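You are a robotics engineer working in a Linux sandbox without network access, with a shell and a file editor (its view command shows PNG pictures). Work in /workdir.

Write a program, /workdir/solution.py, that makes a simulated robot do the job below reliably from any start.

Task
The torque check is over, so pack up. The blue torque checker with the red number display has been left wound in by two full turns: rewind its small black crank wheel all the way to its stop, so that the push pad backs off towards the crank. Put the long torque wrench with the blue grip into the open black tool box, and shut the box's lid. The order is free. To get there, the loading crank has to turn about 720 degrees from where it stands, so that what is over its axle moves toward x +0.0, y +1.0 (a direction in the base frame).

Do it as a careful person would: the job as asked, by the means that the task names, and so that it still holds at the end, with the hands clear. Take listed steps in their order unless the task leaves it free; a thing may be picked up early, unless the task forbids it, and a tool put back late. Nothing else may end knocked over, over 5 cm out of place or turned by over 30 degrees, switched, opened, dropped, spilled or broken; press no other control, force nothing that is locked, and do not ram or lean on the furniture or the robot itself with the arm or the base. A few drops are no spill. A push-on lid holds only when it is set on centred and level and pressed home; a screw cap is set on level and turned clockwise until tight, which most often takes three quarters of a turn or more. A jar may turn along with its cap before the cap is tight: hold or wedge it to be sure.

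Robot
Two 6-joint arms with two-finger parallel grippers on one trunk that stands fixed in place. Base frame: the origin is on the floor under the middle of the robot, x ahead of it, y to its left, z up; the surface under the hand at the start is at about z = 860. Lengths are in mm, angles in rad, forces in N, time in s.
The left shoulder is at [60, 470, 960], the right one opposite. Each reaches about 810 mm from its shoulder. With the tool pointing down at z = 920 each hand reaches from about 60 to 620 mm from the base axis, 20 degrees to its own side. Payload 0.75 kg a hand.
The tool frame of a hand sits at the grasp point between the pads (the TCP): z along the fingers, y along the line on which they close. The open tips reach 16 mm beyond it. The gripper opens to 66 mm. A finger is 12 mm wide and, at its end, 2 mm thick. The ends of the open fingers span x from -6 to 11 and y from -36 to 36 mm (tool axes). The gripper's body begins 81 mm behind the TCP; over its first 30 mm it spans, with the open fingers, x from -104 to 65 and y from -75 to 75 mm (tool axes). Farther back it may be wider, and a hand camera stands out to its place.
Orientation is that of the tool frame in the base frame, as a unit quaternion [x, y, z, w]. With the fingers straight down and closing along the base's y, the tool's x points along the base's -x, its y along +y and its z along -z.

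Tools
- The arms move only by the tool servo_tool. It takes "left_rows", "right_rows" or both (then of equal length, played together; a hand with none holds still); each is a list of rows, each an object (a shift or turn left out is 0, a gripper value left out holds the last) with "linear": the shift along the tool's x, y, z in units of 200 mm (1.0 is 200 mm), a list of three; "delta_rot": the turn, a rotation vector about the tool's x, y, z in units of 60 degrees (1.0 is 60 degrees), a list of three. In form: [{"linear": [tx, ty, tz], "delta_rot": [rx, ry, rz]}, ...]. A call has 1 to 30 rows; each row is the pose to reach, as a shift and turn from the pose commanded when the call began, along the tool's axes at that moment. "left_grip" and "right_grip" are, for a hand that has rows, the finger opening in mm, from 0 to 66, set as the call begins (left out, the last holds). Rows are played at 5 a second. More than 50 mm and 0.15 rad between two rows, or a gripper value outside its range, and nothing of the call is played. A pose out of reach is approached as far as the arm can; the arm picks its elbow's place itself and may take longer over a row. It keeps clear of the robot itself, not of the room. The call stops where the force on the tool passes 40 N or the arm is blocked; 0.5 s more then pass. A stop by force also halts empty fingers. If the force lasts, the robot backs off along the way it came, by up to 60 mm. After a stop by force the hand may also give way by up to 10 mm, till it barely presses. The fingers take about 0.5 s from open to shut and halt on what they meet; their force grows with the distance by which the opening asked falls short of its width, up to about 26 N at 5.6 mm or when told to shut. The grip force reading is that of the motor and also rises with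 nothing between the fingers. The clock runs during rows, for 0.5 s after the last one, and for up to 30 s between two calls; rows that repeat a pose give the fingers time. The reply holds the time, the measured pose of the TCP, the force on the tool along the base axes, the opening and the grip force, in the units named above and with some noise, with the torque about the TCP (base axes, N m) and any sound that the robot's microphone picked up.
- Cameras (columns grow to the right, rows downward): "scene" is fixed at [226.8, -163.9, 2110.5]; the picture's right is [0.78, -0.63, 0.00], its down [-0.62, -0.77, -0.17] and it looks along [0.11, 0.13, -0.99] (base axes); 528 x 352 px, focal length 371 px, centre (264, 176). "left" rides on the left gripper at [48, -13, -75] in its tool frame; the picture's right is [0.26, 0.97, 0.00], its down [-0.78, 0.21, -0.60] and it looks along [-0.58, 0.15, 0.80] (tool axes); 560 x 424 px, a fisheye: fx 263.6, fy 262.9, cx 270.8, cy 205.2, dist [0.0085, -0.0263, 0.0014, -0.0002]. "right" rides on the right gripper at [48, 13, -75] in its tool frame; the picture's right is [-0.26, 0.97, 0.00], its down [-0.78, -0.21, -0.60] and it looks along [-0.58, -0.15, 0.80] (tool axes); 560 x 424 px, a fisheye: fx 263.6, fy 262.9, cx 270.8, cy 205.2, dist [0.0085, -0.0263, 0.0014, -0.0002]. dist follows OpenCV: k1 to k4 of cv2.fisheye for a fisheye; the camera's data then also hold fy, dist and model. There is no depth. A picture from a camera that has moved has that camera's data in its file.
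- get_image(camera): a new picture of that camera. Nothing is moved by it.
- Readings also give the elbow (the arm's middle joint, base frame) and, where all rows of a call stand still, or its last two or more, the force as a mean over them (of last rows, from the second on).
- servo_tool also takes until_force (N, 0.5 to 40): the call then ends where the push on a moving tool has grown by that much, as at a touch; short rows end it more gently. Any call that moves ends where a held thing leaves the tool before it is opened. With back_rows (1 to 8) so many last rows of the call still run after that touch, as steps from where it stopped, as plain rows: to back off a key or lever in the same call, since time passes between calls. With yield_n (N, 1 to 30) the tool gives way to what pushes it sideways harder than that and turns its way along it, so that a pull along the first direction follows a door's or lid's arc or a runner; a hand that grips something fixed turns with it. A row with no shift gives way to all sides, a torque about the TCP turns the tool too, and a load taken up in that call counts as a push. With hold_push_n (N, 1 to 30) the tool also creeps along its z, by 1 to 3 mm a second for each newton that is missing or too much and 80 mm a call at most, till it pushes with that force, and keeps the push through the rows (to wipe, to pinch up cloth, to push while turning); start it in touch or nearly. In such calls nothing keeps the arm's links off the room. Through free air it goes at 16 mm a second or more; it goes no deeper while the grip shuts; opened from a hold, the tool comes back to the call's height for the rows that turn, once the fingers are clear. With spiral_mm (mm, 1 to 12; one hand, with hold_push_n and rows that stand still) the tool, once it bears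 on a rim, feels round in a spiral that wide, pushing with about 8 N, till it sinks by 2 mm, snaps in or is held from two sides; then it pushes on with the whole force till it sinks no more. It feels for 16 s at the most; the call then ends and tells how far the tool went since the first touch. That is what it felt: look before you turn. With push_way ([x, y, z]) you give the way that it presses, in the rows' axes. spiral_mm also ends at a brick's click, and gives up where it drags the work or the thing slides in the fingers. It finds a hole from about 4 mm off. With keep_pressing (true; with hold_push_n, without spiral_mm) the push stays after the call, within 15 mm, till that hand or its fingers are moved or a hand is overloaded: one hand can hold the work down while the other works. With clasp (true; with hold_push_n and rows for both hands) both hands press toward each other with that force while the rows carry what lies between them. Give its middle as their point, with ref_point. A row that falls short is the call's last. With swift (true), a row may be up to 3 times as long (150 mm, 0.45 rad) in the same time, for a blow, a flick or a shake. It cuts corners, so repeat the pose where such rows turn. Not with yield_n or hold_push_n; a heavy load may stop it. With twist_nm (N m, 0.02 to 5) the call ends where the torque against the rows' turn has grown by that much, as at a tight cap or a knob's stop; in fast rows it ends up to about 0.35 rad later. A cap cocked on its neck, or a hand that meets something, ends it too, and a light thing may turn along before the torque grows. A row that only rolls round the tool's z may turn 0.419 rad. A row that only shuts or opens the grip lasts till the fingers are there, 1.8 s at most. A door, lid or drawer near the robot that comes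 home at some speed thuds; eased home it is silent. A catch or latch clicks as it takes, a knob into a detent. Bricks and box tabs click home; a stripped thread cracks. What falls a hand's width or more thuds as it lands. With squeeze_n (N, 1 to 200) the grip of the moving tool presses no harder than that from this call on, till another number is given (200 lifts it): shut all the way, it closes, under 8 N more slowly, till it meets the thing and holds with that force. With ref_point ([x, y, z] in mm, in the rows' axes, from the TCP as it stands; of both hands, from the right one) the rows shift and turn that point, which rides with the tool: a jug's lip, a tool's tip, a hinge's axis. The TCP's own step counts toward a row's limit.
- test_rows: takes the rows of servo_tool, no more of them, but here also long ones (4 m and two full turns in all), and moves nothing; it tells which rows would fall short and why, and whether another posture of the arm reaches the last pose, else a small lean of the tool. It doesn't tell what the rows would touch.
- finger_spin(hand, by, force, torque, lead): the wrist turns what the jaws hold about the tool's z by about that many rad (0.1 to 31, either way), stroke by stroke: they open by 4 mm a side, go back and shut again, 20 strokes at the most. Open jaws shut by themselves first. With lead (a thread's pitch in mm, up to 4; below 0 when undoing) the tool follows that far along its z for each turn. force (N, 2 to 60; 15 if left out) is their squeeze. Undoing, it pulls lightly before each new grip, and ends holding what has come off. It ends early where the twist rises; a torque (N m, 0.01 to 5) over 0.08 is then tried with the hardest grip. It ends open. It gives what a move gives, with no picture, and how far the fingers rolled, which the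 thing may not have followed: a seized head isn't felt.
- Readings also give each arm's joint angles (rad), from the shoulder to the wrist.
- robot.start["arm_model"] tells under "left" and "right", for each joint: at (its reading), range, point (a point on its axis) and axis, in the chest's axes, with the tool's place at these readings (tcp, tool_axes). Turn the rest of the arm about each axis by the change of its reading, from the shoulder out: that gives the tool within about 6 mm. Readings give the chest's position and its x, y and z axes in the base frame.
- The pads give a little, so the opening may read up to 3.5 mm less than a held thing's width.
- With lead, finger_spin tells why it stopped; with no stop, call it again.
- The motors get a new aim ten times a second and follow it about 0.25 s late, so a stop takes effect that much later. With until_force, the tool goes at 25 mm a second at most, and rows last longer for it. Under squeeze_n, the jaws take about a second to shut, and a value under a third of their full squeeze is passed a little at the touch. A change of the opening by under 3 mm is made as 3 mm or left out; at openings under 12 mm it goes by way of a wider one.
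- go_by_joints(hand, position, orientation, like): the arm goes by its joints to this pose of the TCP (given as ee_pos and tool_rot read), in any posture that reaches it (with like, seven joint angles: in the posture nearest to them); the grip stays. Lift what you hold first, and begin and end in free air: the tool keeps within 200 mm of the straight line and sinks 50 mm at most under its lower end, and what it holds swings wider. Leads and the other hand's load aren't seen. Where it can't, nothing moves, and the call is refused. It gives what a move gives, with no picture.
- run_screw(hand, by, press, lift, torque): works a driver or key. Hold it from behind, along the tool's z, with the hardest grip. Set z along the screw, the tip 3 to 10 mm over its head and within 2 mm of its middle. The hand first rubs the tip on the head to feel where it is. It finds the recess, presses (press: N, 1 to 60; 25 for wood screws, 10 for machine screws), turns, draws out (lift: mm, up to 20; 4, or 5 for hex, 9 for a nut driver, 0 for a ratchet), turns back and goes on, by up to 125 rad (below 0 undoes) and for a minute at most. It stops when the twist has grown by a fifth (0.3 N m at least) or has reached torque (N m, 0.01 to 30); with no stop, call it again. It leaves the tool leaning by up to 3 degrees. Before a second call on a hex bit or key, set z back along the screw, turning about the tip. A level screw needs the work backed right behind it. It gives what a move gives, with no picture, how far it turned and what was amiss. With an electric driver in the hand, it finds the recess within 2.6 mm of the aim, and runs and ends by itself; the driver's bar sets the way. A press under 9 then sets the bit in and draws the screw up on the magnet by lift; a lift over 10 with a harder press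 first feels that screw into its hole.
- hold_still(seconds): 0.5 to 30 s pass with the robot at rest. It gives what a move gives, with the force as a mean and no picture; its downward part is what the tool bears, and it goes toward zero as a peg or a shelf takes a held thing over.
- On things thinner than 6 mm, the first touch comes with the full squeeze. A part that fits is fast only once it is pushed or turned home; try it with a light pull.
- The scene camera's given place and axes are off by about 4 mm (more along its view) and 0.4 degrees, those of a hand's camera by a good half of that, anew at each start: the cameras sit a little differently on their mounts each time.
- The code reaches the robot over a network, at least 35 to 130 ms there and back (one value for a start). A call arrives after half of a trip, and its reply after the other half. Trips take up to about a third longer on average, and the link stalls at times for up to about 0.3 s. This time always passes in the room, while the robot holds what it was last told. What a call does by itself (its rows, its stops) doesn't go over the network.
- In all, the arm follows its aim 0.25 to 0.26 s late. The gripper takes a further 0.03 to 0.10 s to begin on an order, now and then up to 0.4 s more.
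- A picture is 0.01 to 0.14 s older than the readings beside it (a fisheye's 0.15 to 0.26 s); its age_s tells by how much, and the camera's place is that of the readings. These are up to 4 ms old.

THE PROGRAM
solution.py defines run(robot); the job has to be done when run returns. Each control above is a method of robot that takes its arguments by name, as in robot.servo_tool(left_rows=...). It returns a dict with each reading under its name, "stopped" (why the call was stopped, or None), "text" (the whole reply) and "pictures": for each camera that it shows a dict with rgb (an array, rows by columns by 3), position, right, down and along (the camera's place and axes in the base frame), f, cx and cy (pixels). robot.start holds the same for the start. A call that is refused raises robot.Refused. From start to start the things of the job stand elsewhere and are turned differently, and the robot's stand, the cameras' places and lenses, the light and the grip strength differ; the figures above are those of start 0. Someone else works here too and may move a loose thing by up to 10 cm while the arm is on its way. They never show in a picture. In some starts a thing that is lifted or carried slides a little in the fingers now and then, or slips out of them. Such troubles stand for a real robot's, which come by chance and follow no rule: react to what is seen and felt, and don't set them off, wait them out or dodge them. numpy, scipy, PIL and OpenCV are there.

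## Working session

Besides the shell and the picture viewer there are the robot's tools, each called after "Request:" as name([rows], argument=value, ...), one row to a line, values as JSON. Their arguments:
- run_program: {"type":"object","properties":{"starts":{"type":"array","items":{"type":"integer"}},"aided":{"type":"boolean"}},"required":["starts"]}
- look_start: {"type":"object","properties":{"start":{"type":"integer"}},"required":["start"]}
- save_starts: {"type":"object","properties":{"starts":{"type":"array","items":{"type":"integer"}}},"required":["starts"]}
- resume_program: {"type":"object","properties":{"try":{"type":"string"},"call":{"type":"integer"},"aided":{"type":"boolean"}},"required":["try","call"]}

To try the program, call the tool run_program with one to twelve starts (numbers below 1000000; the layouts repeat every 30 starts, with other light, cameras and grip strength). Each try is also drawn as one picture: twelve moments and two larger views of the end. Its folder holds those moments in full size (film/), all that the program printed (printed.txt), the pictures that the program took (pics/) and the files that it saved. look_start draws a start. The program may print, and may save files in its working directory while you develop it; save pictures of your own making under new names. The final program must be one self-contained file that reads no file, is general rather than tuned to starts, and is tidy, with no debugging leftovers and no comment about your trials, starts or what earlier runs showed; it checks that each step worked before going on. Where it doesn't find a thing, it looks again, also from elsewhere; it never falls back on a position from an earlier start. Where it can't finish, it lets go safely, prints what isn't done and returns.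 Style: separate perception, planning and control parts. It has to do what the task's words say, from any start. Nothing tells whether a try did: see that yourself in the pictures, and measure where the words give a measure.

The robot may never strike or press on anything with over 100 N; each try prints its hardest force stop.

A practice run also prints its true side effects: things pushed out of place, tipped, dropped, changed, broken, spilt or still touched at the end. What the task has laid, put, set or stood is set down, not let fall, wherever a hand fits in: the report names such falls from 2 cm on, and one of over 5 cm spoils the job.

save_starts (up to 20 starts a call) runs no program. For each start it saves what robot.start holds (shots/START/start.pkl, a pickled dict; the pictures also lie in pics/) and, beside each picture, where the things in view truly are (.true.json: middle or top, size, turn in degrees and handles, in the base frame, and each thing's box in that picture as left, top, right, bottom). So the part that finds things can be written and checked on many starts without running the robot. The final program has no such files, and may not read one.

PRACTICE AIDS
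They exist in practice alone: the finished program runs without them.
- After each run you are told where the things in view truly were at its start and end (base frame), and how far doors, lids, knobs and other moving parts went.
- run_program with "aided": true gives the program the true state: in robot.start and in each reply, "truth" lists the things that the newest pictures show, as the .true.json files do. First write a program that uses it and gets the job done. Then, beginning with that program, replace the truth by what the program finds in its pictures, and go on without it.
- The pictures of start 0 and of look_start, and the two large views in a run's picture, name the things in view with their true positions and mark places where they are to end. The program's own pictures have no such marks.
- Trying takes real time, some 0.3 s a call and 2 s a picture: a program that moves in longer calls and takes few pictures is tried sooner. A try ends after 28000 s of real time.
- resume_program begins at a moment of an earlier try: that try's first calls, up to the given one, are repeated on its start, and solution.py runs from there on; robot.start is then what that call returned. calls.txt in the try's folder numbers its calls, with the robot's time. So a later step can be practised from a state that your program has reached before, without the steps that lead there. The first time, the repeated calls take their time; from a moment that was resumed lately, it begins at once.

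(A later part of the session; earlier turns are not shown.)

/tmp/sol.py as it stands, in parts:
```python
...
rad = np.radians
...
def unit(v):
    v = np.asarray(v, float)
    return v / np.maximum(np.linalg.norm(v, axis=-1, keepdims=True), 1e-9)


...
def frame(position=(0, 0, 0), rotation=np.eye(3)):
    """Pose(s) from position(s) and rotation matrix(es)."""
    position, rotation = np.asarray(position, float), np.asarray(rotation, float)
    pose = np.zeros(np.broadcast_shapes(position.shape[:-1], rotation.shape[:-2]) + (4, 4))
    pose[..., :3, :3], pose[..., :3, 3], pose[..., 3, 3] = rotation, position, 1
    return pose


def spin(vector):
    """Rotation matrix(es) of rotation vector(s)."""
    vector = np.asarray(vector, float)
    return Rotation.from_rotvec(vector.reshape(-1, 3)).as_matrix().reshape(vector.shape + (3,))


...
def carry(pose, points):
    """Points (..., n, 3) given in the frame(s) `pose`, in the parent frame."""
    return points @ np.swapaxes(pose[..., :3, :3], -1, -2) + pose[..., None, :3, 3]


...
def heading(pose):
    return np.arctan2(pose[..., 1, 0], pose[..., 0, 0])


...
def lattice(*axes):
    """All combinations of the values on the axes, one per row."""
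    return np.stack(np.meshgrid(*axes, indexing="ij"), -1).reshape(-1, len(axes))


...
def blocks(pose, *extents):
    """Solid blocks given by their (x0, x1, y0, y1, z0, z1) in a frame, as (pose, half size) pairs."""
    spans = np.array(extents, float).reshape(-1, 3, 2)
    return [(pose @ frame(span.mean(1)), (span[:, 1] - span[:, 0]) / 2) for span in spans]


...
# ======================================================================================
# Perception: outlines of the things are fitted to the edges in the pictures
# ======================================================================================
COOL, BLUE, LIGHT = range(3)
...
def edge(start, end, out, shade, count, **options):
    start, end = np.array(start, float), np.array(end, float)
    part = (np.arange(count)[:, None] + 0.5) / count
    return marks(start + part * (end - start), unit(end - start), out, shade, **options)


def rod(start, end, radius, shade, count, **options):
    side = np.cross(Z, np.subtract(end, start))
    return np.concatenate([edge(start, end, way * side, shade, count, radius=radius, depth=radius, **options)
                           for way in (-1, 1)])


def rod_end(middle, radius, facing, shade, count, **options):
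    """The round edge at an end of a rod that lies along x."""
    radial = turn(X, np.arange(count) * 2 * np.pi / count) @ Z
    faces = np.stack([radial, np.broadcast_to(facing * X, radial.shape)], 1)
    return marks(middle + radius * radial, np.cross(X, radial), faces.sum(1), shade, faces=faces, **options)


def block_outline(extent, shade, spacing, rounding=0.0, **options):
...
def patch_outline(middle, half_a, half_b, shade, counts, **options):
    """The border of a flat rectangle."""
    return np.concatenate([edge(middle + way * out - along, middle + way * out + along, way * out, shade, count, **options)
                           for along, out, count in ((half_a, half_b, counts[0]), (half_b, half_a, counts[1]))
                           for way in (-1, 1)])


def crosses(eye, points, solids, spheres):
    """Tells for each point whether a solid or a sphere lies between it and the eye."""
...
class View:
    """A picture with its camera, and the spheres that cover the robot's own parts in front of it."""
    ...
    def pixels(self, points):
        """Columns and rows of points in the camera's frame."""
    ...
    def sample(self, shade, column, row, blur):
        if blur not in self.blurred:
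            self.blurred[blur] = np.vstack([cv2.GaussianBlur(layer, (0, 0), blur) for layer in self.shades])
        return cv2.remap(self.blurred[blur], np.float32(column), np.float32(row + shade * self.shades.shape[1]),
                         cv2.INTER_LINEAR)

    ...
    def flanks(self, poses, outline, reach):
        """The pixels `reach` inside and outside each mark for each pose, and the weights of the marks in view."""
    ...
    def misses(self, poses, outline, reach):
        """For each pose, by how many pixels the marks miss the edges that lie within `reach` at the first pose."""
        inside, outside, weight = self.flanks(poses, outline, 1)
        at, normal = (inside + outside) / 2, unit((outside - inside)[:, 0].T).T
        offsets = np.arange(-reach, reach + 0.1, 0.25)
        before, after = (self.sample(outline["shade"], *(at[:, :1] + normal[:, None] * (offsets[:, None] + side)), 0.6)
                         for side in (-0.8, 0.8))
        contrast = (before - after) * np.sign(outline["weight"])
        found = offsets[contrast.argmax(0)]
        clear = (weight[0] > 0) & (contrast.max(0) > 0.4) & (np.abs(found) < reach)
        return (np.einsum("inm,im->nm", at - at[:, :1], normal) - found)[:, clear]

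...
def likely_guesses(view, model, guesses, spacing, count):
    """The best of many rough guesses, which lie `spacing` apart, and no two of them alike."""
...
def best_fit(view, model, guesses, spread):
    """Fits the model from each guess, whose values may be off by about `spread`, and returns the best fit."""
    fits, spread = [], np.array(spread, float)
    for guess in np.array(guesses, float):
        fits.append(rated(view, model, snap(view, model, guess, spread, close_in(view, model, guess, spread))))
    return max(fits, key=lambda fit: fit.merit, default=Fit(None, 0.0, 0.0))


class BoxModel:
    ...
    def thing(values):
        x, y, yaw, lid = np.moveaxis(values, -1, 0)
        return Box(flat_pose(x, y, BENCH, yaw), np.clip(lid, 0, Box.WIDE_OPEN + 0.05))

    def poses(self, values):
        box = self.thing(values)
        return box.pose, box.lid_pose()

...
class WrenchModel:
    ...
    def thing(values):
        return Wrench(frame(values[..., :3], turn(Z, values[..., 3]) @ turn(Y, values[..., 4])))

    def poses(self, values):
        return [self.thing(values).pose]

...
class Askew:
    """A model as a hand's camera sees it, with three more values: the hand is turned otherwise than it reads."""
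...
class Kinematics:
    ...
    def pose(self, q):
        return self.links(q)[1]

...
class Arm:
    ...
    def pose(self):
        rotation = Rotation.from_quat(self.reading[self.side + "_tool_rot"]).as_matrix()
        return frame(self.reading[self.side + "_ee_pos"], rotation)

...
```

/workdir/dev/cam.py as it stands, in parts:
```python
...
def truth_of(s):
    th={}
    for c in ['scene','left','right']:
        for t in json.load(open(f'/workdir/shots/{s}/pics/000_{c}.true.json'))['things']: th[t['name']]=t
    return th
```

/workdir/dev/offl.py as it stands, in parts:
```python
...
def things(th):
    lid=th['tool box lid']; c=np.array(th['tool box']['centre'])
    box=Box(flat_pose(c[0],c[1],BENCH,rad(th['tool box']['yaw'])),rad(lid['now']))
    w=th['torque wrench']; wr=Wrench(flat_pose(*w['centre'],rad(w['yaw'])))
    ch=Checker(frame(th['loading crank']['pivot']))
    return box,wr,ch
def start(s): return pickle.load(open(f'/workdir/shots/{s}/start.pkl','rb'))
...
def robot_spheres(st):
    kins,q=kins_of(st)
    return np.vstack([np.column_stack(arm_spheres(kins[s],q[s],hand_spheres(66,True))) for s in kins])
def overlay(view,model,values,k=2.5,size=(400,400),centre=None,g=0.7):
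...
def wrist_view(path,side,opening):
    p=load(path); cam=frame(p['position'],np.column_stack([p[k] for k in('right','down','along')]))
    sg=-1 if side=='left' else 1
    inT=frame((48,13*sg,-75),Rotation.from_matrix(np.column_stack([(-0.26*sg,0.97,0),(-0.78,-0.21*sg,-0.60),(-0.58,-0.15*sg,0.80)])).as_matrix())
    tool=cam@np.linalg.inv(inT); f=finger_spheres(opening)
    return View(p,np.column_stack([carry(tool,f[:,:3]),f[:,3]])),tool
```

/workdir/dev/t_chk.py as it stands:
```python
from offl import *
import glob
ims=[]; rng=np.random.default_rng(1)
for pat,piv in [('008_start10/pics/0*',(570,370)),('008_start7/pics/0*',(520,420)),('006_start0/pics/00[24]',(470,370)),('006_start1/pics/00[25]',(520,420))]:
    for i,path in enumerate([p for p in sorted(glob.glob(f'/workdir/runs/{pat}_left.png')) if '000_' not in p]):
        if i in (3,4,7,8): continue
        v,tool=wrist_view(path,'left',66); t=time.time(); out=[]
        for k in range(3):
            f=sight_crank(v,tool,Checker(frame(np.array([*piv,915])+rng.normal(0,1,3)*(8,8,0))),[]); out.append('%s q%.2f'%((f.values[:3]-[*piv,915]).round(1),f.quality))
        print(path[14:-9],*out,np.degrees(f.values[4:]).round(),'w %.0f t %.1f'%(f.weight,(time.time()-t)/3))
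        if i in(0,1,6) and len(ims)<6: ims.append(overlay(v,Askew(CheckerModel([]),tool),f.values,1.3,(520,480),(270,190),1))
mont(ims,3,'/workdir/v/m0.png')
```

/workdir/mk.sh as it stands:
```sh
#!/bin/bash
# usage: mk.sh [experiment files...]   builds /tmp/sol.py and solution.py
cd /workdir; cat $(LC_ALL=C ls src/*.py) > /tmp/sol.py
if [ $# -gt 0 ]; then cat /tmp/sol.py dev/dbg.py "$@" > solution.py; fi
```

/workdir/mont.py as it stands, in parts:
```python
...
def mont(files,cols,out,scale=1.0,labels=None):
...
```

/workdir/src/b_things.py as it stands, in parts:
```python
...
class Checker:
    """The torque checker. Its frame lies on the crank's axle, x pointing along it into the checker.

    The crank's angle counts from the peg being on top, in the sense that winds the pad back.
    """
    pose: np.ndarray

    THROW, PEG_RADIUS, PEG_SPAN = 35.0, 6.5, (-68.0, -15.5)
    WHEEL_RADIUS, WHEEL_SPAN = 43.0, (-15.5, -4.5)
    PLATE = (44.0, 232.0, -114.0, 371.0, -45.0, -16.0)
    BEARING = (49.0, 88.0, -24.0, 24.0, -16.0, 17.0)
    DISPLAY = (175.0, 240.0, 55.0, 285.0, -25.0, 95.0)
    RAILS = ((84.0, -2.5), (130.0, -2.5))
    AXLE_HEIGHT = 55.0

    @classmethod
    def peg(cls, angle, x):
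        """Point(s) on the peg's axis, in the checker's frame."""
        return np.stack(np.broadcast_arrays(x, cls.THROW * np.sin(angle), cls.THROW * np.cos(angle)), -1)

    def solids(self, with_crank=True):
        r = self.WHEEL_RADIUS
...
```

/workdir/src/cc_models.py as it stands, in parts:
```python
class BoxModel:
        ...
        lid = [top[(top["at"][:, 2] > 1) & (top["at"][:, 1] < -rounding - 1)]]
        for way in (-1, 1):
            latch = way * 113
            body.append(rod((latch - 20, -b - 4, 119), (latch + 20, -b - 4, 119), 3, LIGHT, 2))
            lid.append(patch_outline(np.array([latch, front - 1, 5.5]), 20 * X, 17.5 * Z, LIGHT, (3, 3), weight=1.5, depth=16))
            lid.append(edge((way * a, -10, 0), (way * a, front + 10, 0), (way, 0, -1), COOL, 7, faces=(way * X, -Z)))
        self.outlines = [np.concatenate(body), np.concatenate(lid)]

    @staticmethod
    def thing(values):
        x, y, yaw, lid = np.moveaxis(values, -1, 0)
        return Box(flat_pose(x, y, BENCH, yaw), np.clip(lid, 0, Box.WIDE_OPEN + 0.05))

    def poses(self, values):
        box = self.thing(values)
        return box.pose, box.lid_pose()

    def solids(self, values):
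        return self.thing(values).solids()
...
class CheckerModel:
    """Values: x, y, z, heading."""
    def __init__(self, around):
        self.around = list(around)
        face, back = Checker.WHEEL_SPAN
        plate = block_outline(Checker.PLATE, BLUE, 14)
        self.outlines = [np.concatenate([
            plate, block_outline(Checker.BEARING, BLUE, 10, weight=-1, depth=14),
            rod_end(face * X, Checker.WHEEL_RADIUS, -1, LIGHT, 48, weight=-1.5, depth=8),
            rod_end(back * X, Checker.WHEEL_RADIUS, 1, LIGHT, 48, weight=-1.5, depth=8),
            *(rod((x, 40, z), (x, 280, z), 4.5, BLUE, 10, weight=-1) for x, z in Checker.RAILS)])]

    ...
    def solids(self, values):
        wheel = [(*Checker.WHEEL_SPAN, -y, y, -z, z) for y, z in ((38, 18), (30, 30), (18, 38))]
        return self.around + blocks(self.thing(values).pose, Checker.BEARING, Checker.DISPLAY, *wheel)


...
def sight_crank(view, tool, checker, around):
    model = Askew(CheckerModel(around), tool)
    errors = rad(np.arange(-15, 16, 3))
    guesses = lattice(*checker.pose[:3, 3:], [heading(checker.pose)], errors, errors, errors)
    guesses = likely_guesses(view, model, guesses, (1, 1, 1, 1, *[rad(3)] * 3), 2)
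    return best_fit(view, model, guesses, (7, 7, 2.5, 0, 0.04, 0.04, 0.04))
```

View /workdir/v/m0.png

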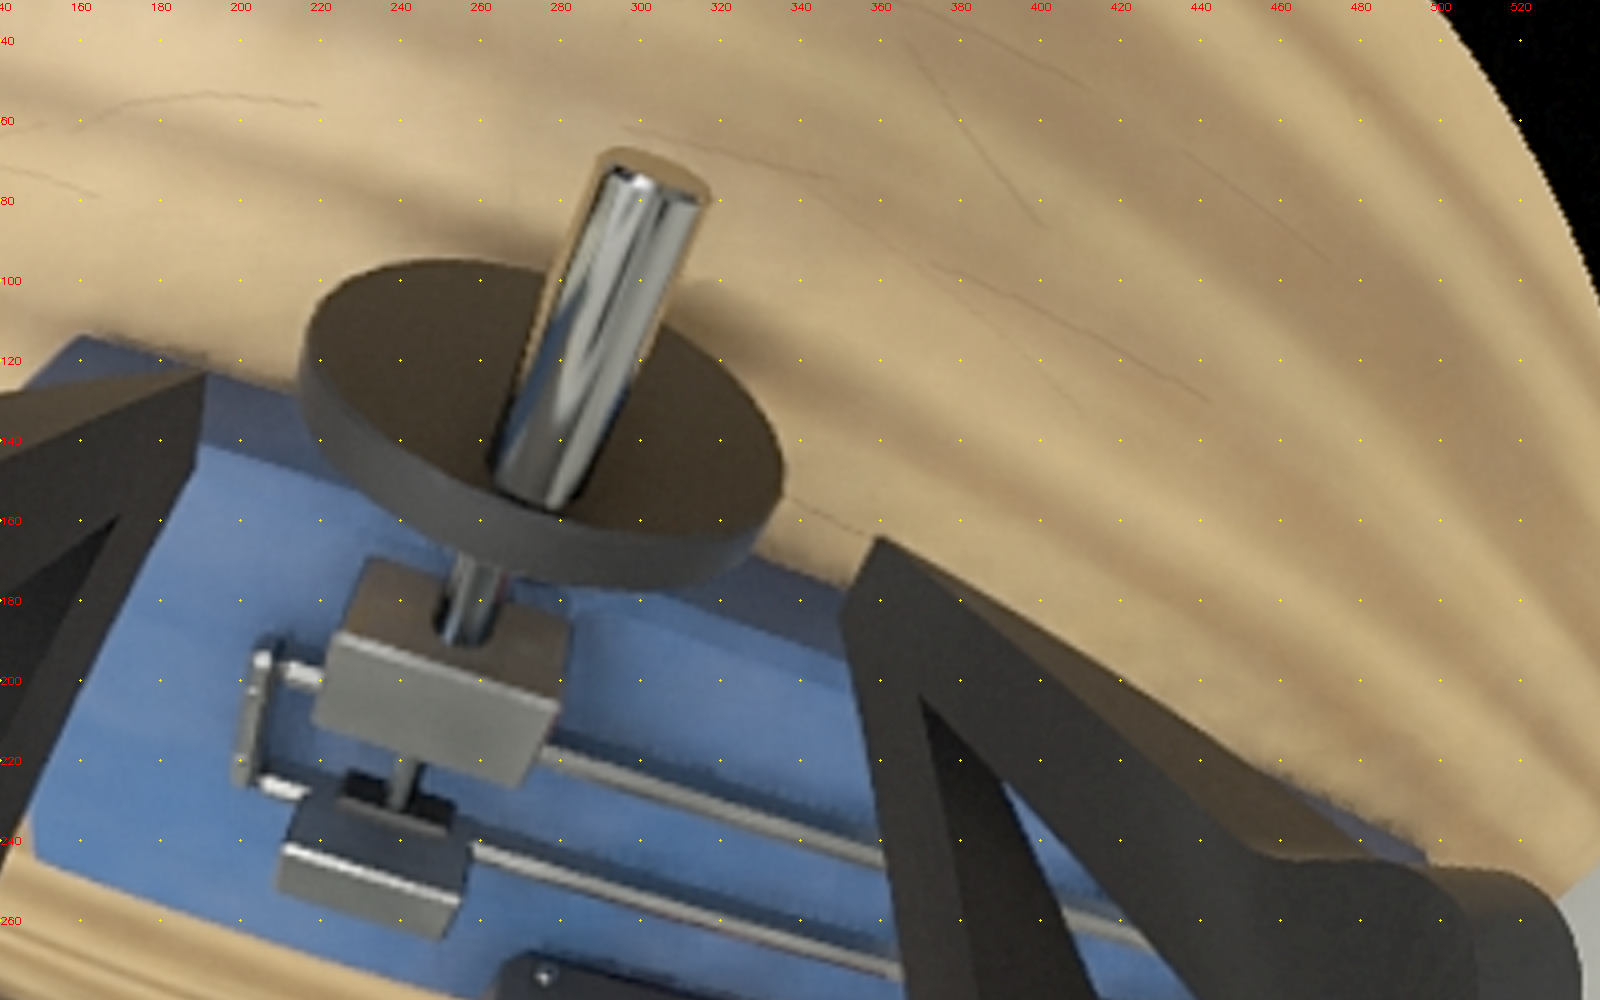

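View /workdir/v/m1.png

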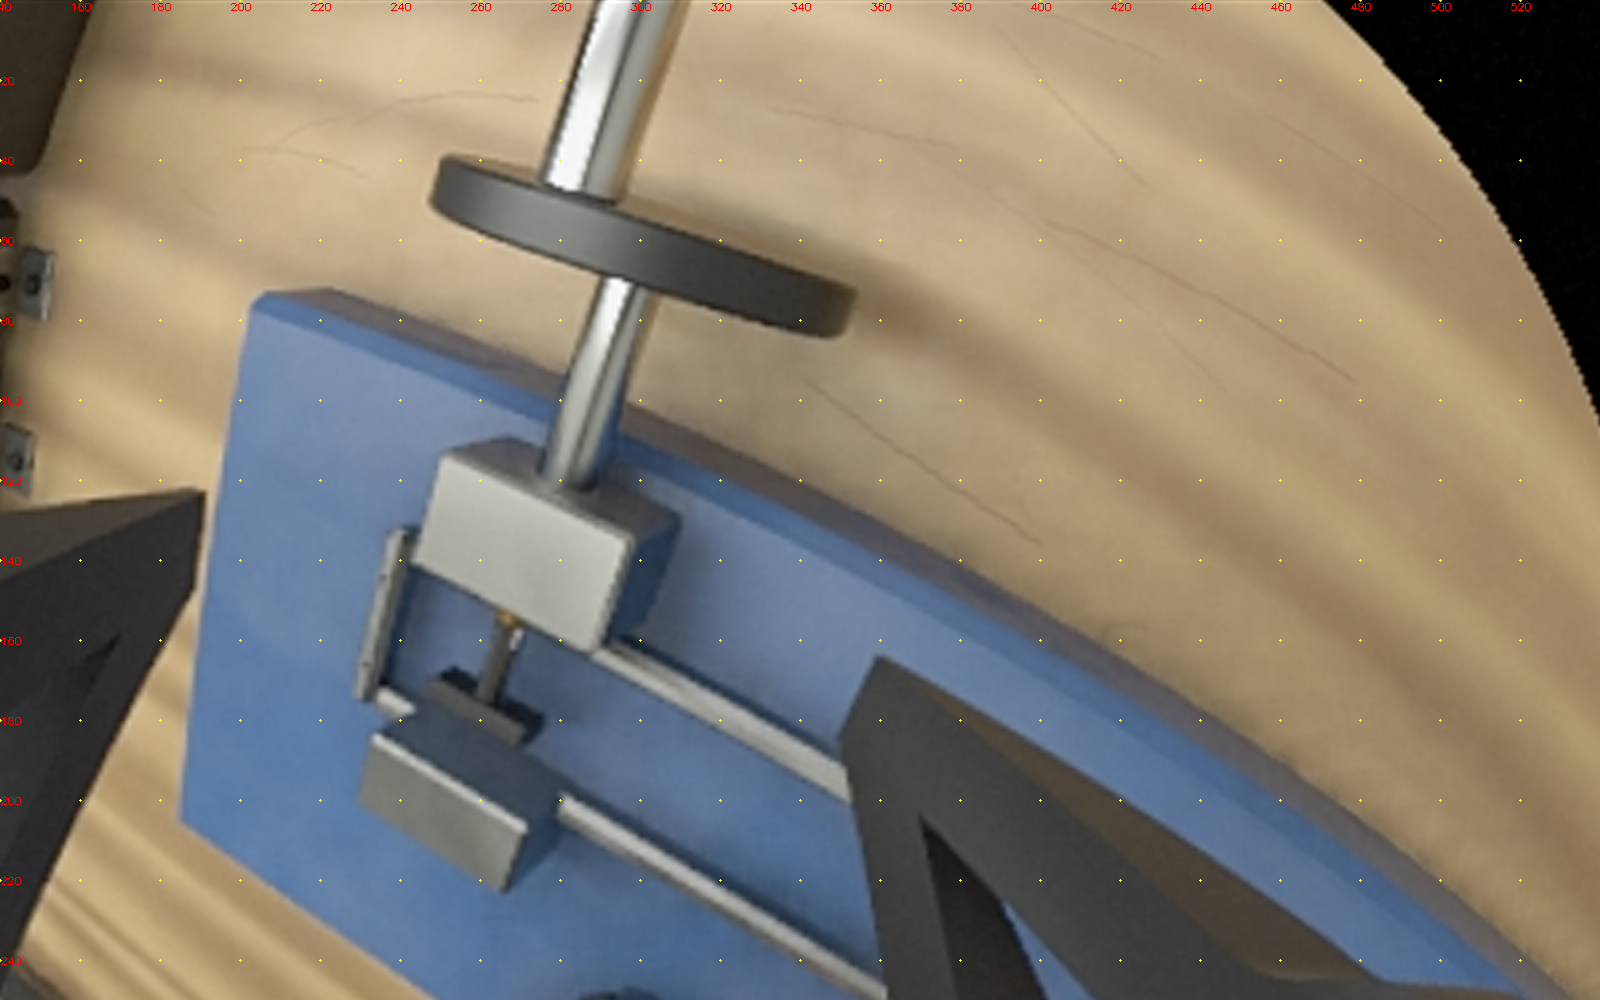

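```bash
cd /workdir/dev && cat > t_cal3.py <<'EOF'
from offl import *
from scipy.optimize import least_squares
D=dict(bx0=57,bx1=85,by=22,bz1=18,pz1=-20,rx0=130,rx1=150,ry=22,rz1=18,px0=42,px1=230,py0=-115,pz0=-48,pend=-68,ptop=-20,r1x=85,r2x=132,rz=-8)
keys=list(D)
def pts(d):
    d=type('o',(),d)
    return dict(FL=(d.bx0,-d.by,d.bz1),FR=(d.bx0,d.by,d.bz1),BR=(d.bx1,d.by,d.bz1),BL=(d.bx1,-d.by,d.bz1),bFL=(d.bx0,-d.by,d.pz1),bFR=(d.bx0,d.by,d.pz1),
      rFL=(d.rx0,-d.ry,d.rz1),rFR=(d.rx0,d.ry,d.rz1),rBR=(d.rx1,d.ry,d.rz1),rBL=(d.rx1,-d.ry,d.rz1),far=(d.px1,d.py0,d.ptop),top=(d.px0,d.py0,d.ptop),bot=(d.px0,d.py0,d.pz0),peg=(d.pend,0,35))
O={'014':((150,30),dict(FL=(418,541),FR=(582,694),BR=(537,771),BL=(385,615),bFL=(503,506),bFR=(650,632),rFL=(345,754),rFR=(468,880),rBR=(447,915),rBL=(330,795),far=(201,713),top=(279,272),bot=(378,250),peg=(655,85))),
'038':((-60,30),dict(FL=(1275,645),FR=(1478,718),BR=(1442,823),BL=(1241,752),bFL=(1297,603),bFR=(1490,670),rFL=(1196,905),rFR=(1368,975),rBL=(1181,957),far=(934,961),bot=(1055,418),peg=(1549,147))),
'018':((140,30),dict(FL=(336,633),FR=(561,704),BR=(520,787),BL=(312,718),bFL=(368,557),bFR=(571,618),rFL=(286,845),rFR=(460,900),rBR=(442,937),rBL=(276,886),far=(34,857),bot=(84,335),peg=(654,175))),
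'054':((140,0),dict(FL=(445,455),FR=(632,541),BR=(597,653),BL=(413,561),bFL=(506,437),bFR=(680,513),rFL=(375,734),rFR=(528,829),rBR=(506,890),rBL=(360,798),far=(181,818),top=(254,298),bot=(330,288)))}
V={n:wrist_view(f'/workdir/runs/008_start10/pics/{n}_left.png','left',66) for n in O}
piv=np.array([570,370,915.])
def res(x):
    P=pts(dict(zip(keys,x))); r=[]
    for i,(n,(o,ob)) in enumerate(O.items()):
        v,tool=V[n]; p=x[len(keys)+6*i:][:6]; pv=tool[:3,3]
        T=np.linalg.inv(v.pose)@frame(pv,spin(p[3:]))@frame(piv+p[:3]-pv)
        u=np.stack(v.pixels(carry(T,np.array([P[k] for k in ob],float))),-1)
        r+=[((u-(np.array(list(ob.values()))/4+o))/0.5).ravel(),p[:3]/2,p[3:]/0.1]
    r.append((x[:len(keys)]-list(D.values()))/50)
    return np.concatenate(r)
s=least_squares(res,np.r_[list(D.values()),np.zeros(24)],x_scale='jac')
print({k:round(v,1) for k,v in zip(keys,s.x.tolist())}); P=s.x[len(keys):].reshape(4,6); print(np.c_[P[:,:3],np.degrees(P[:,3:])],np.sqrt((s.fun**2).mean()))
print(np.sqrt(np.diag(np.linalg.inv(s.jac.T@s.jac)))[:len(keys)])
EOF
python3 t_cal3.py
```

```text
{'bx0': 38.4, 'bx1': 64.6, 'by': 23.0, 'bz1': 14.0, 'pz1': -12.0, 'rx0': 112.3, 'rx1': 131.5, 'ry': 22.7, 'rz1': 14.5, 'px0': 27.9, 'px1': 208.7, 'py0': -108.5, 'pz0': -48.0, 'pend': -70.8, 'ptop': -14.3, 'r1x': 85.0, 'r2x': 132.0, 'rz': -8.0}
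[[-5.21 -1.62 -7.9   5.02  0.38 -3.9 ]
 [ 0.26  0.2   1.36  5.03 -1.45 -1.55]
 [ 1.65  0.14  2.77  5.13 -1.18 -2.88]
 [ 3.12  2.31 -0.12  4.82  0.5  -0.86]] 1.0868499138942613
[ 1.63  1.84  0.22  1.22  1.45  2.53  2.79  0.27  1.57  2.24  4.9   1.68  3.01  1.1   2.59 50.   50.   50.  ]
```

```bash
cd /workdir/dev && cat > t_cal2.py <<'EOF'
from offl import *
import glob
D=dict(px0=28,px1=209,py0=-109,py1=371,pz0=-48,pz1=-14,bx0=38.4,bx1=64.6,by=23,bz1=14,ax0=112,ax1=131.5,wr=43,wf=-15,wb=-5,r1x=68,r2x=115,rz=-6,rr=3)
keys=list(D)
def outl(d):
    o=block_outline((d['px0'],d['px1'],d['py0'],d['py1'],d['pz0'],d['pz1']),COOL,1e9); L=(d['px1']-d['px0'],d['py1']-d['py0'],d['pz1']-d['pz0']); out=[]
    for m in o:
        ax=int(np.argmax(np.abs(m['along']))); n=(14,34,2)[ax]; mm=np.repeat(m[None],n); mm['at'][:,ax]+=((np.arange(n)+.5)/n-.5)*L[ax]; out.append(mm)
    for a,b in((d['bx0'],d['bx1']),(d['ax0'],d['ax1'])):
        out.append(patch_outline(np.array([(a+b)/2,0,d['bz1']]),(b-a)/2*X,d['by']*Y,BLUE,(4,6),weight=-1,depth=14))
    out+=[rod_end(d['wf']*X,d['wr'],-1,LIGHT,48,weight=-1.5,depth=8),rod_end(d['wb']*X,d['wr'],1,LIGHT,48,weight=-1.5,depth=8)]
    out+=[rod((d[k],40,d['rz']),(d[k],280,d['rz']),d['rr'],BLUE,12,weight=-1) for k in('r1x','r2x')]
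    return np.concatenate(out)
class M(CheckerModel):
    def __init__(s,d): s.outlines=[outl(d)]; s.d=d
    def solids(s,values):
        d=s.d; return blocks(s.thing(values).pose,(d['bx0'],d['bx1'],-23,23,-14,14),(112,131,-23,23,-14,14),(150,225,50,280,-25,90),(-15,-5,-38,38,-18,18),(-15,-5,-18,18,-38,38),(-15,-5,-30,30,-30,30),(-71,-15,-8,8,27,43))
V=[]
for pat,piv in [('008_start10/pics/0*',(570,370)),('008_start7/pics/0*',(520,420)),('006_start0/pics/00[24]',(470,370)),('006_start1/pics/00[25]',(520,420))]:
    for path in sorted(glob.glob(f'/workdir/runs/{pat}_left.png')):
        if '000_' in path: continue
        v,tool=wrist_view(path,'left',66); V.append((v,tool,np.array([*piv,915.,0,0,0,0]),np.array([4,4,4,0,.07,.07,.07])))
for s in (2,3,4,7,9,10,11,12,17,18,19):
    st=start(s); c=things(truth_of(s))[2].pose; V.append((View(st['pictures']['scene'],robot_spheres(st)),c,np.array([*c[:3,3],0,0,0,0]),np.array([5,5,3,0,.004,.004,.004])))
d=np.array([D[k] for k in keys],float); P=[]
for v,tool,g,sp in V:
    m=Askew(M(D),tool)
    if v.fisheye:
        e=rad(np.arange(-12,13,3)); gs=likely_guesses(v,m,lattice(*g[:4,None],e,e,e),(1,1,1,1,*[rad(3)]*3),2); P.append(best_fit(v,m,gs,(4,4,4,0,.04,.04,.04)).values)
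    else: P.append(best_fit(v,m,[g],sp).values)
P=np.array(P); C=(P-np.array([x[2] for x in V]))/np.maximum(np.array([x[3] for x in V]),1e-9)
for R in (6,4,4,3,3,2.5,2.5,2,2,2):
    dd=dict(zip(keys,d)); o=outl(dd); os_=[outl(dict(zip(keys,d+0.05*e))) for e in np.eye(len(d))]
    n=len(d)+C.size; H=np.eye(n); H[:len(d),:len(d)]*=0.05; gr=np.r_[np.zeros(len(d)),C.ravel()]; tot=[]
    for i,(v,tool,g,sp) in enumerate(V):
        m=Askew(M(dd),tool); val=g+C[i]*sp; T=m.poses(val+np.vstack([np.zeros(7),0.01*np.eye(7)])*sp)[0]
        eye=v.pose[:3,3]; p=carry(T[0],o['at']); p=p+unit(eye-p)*(14+1.5*o['radius'][:,None]); ok=~crosses(eye,p,m.solids(val),v.robot_spheres)
        r=R if v.fisheye else min(R,2)
        i0,o0,w=v.flanks(T,o[ok],1); at=(i0+o0)/2; nn=unit((o0-i0)[:,0].T).T
        at=np.concatenate([at]+[sum(v.flanks(T[:1],x[ok],1)[:2])/2 for x in os_],1)
        off=np.arange(-r,r+.1,.25); S=lambda e: v.sample(o['shade'][ok],*(at[:,:1]+nn[:,None]*(off[:,None]+e)),0.6)
        c=(S(-.8)-S(.8))*np.sign(o['weight'][ok]); fd=off[c.argmax(0)]; cl=(w[0]>0)&(c.max(0)>.4)&(np.abs(fd)<r)
        ms=(np.einsum('inm,im->nm',at-at[:,:1],nn)-fd)[:,cl]; J=np.zeros((n,cl.sum())); J[:len(d)]=(ms[8:]-ms[0])/.05; J[len(d)+7*i:][:7]=(ms[1:8]-ms[0])/.01
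        W=J/(1+(3*ms[0]/r)**2); H+=W@J.T; gr+=W@ms[0]; tot+=list(ms[0])
    st=-np.linalg.solve(H,gr); d+=st[:len(d)]; C+=st[len(d):].reshape(-1,7)
print(R,len(tot),np.median(np.abs(tot)).round(2),{k:round(x,1) for k,x in zip(keys,d.tolist())},flush=True)
P=C*np.array([x[3] for x in V]); print(np.c_[P[:,:3],np.degrees(P[:,4:])].round(1))
mont([overlay(V[i][0],Askew(M(dict(zip(keys,d))),V[i][1]),V[i][2]+P[i],1.3,(520,480),(270,190),1) for i in(0,2,5,9,11,14)],3,'/workdir/v/m0.png')
EOF
python3 t_cal2.py
```

```text
2 4513 0.25 {'px0': 39.0, 'px1': 234.3, 'py0': -116.0, 'py1': 375.0, 'pz0': -53.0, 'pz1': -16.7, 'bx0': 41.9, 'bx1': 77.5, 'by': 24.7, 'bz1': 13.1, 'ax0': 123.6, 'ax1': 149.4, 'wr': 43.4, 'wf': -15.9, 'wb': -5.3, 'r1x': 83.4, 'r2x': 129.6, 'rz': -6.0, 'rr': 3.1}
[[ -7.6  -3.3  -9.7   5.5   1.2  -3.7]
 [ -8.8  -3.8 -10.2   5.5   1.   -4.1]
 [ -1.2  -0.3   0.4   5.7  -0.1  -2.8]
 [ -1.2  -2.7  -8.7   4.5  -3.   -5.6]
 [  1.7  -7.8  -1.8   3.6   3.5 -10.4]
 [ -0.8   0.   -1.2   5.1   0.6  -1.7]
 [-11.5  -1.   -6.    3.8   3.6  -6.9]
 [ -4.2  -2.1  -4.5   5.7   1.7  -3.6]
 [ -0.1  -0.9  -6.5   5.    1.7  -1.4]
 [  5.7   1.1  11.9  -5.9   0.8  -0.5]
 [  6.    1.   12.1  -6.    0.9   0.1]
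 [ -7.9   1.4 -14.9  -4.2  -0.5   1.2]
 [ -2.    8.9  -5.2  -2.8   4.    2.8]
 [  6.7   1.4   4.7  -6.3   1.    1.5]
 [  1.9   0.6   7.8  -5.2   3.6  -0.5]
 [ 12.6   5.8  15.3  -5.9  -2.2   0.5]
 [  2.3  -0.5   1.5  -5.6   1.8   0.4]
 [  4.3   2.3  11.2  -5.7   2.2  -1.1]
 [  4.6  -2.3  -2.5  -0.1   1.    0.9]
 [  0.4  -2.6  -3.1   1.    0.9  -0. ]
 [  0.2  -0.3   3.9  -1.    1.4   1.9]
 [ -2.3  -0.8   4.9  -0.4   1.4   1.7]
 [  2.3  -0.2   1.4   0.1  -0.1  -0.2]
 [  8.    4.3   2.2   0.1  -0.1  -0.3]
 [  0.3  -2.5  -2.8  -0.   -0.   -0.2]
 [-10.4   4.   -1.1   0.1   0.2  -0. ]
 [ -1.1   3.1   1.8   0.2  -0.   -0.1]
 [ -5.8  -0.4  -1.1  -0.1  -0.    0.2]
 [ -8.8  -5.3  -2.8  -0.2   0.    0.2]
 [  6.   -3.1   1.7   0.1  -0.1   0.1]
 [  5.2  -1.6   0.6   0.   -0.   -0.2]
 [ -2.4  -3.6  -0.    0.    0.   -0.1]
 [  8.8   0.6   1.    0.   -0.1  -0.1]]
```

View /workdir/v/m0.png

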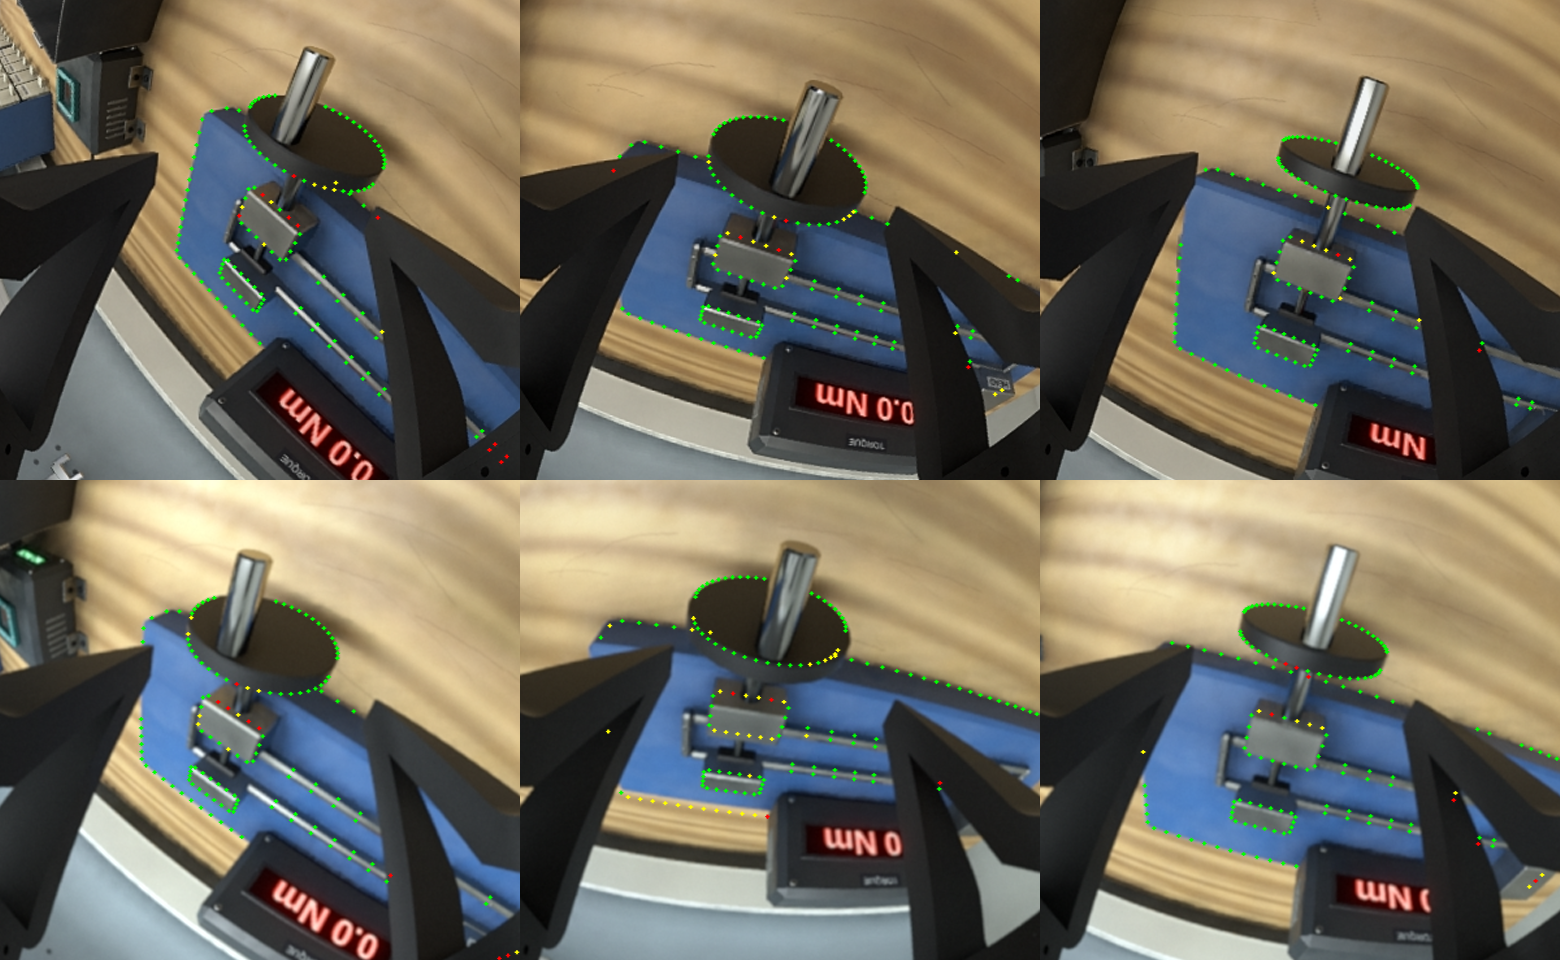

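```bash
cd /workdir && python3 - <<'EOF'
p='src/b_things.py'; s=open(p).read()
a=s.index('    THROW, PEG_RADIUS'); b=s.index('    AXLE_HEIGHT')
s=s[:a]+'''    THROW, PEG_RADIUS, PEG_SPAN = 35.0, 8.0, (-71.0, -16.0)
    WHEEL_RADIUS, WHEEL_SPAN = 43.4, (-16.0, -5.3)
    PLATE = (39.0, 234.0, -116.0, 375.0, -53.0, -16.7)
    BEARING = (49.0, 77.5, -24.7, 24.7, -16.7, 13.0)
    ANVIL = (126.0, 149.4, -24.7, 24.7, -16.7, 13.0)
    DISPLAY = (175.0, 240.0, 55.0, 285.0, -25.0, 95.0)
    RAILS, RAIL_RADIUS = ((83.4, -6.0), (129.6, -6.0)), 3.1
'''+s[b:]
open(p,'w').write(s)
p='src/cc_models.py'; s=open(p).read()
a=s.index('        plate = block_outline(Checker.PLATE'); b=s.index('    @staticmethod\n    def thing(values):\n        return Checker')
s=s[:a]+'''        outline = [block_outline(Checker.PLATE, COOL, 14)]
        for x, facing, shade in ((face, -1, LIGHT), (back, 1, LIGHT), (back, 1, BLUE)):
            outline.append(rod_end(x * X, Checker.WHEEL_RADIUS, facing, shade, 48, weight=-1.2, depth=8))
        for front, rear, _, half, _, top in (Checker.BEARING, Checker.ANVIL):
            outline.append(patch_outline((front + rear) / 2 * X + top * Z, (rear - front) / 2 * X, half * Y, BLUE, (4, 6),
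                                         weight=-1, depth=14))
        outline += [rod((x, 40, z), (x, 280, z), Checker.RAIL_RADIUS, BLUE, 10, weight=-1) for x, z in Checker.RAILS]
        self.outlines = [np.concatenate(outline)]

'''+s[b:]
s=s.replace("Checker.BEARING, Checker.DISPLAY, *wheel)","Checker.BEARING, Checker.ANVIL, Checker.DISPLAY, *wheel)")
s=s.replace('''    guesses = lattice(*checker.pose[:3, 3:], [heading(checker.pose)], errors, errors, errors)
    guesses = likely_guesses(view, model, guesses, (1, 1, 1, 1, *[rad(3)] * 3), 2)
    return best_fit(view, model, guesses, (7, 7, 2.5, 0, 0.04, 0.04, 0.04))
''','''    guesses, ray = [], unit(checker.pose[:3, 3] - view.pose[:3, 3])
    for farther in (-14, 0, 14):
        turned = lattice(*(checker.pose[:3, 3] + farther * ray)[:, None], [heading(checker.pose)], errors, errors, errors)
        guesses += likely_guesses(view, model, turned, (1, 1, 1, 1, *[rad(3)] * 3), 2)
    return best_fit(view, model, guesses, (8, 8, 8, 0, 0.04, 0.04, 0.04))
''')
open(p,'w').write(s)
EOF
./mk.sh; cd dev; python3 - <<'EOF'
s=open('t_chk.py').read()
s=s.replace("ims.append(overlay(v,Askew(CheckerModel([]),tool),f.values,1.3,(520,480),(270,190),1))","""
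            m=Askew(CheckerModel([]),tool); m.outlines=[np.concatenate([m.outlines[0],rod((-71,0,35),(-16,0,35),8,LIGHT,6),rod_end(np.array([-71,0,35]),8,-1,LIGHT,24),edge((104,-15,12),(104,15,12),X,LIGHT,5)])]
            ims.append(overlay(v,m,f.values,2,(520,480),(280,160),1))""").replace("i in(0,1,6)","i in(0,2,5)")
open('t_chk.py','w').write(s)
EOF
python3 t_chk.py
```

```text
008_start10/pics/007 [ -7.4  -3.5 -10.1] q0.61 [ -7.4  -3.5 -10. ] q0.61 [ -7.5  -3.6 -10. ] q0.61 [ 6.  1. -4.] w 183 t 2.7
008_start10/pics/014 [ -8.6  -4.  -10.6] q0.63 [ -8.7  -4.  -10.5] q0.63 [ -8.6  -4.  -10.6] q0.63 [ 6.  1. -4.] w 177 t 2.9
008_start10/pics/018 [-1.  -0.4  0.4] q0.61 [-1.1 -0.2  0.6] q0.61 [-1.2 -0.5  0.5] q0.62 [ 6. -0. -3.] w 180 t 2.3
008_start10/pics/038 [-1.   0.1 -1.9] q0.57 [-0.9  0.  -2.1] q0.57 [-0.9  0.3 -2. ] q0.57 [ 5.  1. -2.] w 185 t 2.6
008_start10/pics/043 [-12.6 -10.9 -13.4] q0.56 [-12.6 -10.8 -13.4] q0.56 [-12.5 -10.8 -13.5] q0.56 [ 5.  1. -6.] w 185 t 2.9
008_start7/pics/007 [ 5.7  1.1 11.6] q0.61 [ 5.7  1.2 11.6] q0.62 [ 5.8  1.1 11.5] q0.61 [-6.  1. -1.] w 176 t 2.5
008_start7/pics/014 [ 6.1  0.6 12. ] q0.57 [ 6.2  0.6 11.9] q0.57 [ 6.1  0.6 11.9] q0.57 [-6.  1. -0.] w 175 t 2.3
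008_start7/pics/021 [-1.3  0.6  0.4] q0.61 [-1.3  0.5  0.3] q0.61 [-1.4  0.5  0.4] q0.61 [-4.  4.  1.] w 191 t 2.7
008_start7/pics/039 [2.  0.7 7.5] q0.57 [2.  0.4 7.3] q0.57 [2.1 0.4 7.5] q0.57 [-5.  4. -0.] w 200 t 2.5
008_start7/pics/044 [12.4  5.9 15.8] q0.49 [12.7  6.  15.5] q0.49 [13.1  5.8 15.3] q0.49 [-6. -2.  0.] w 167 t 2.6
006_start0/pics/002 [ 5.1 -1.9 -2.9] q0.56 [ 5.  -1.7 -2.7] q0.56 [ 4.9 -2.  -2.6] q0.56 [-0.  1.  1.] w 184 t 2.5
006_start0/pics/004 [ 0.4 -2.7 -3.3] q0.54 [ 0.4 -2.7 -3.3] q0.54 [ 0.5 -2.9 -3.4] q0.54 [1. 1. 0.] w 182 t 2.6
006_start1/pics/002 [ 0.6 -0.1  4.8] q0.58 [ 0.6 -0.   4.9] q0.58 [ 0.5 -0.1  5. ] q0.58 [-1.  2.  2.] w 185 t 2.4
006_start1/pics/005 [-2.2 -0.9  4.8] q0.56 [-2.1 -0.8  4.9] q0.57 [-2.1 -0.7  4.9] q0.56 [-0.  1.  2.] w 180 t 2.4
```

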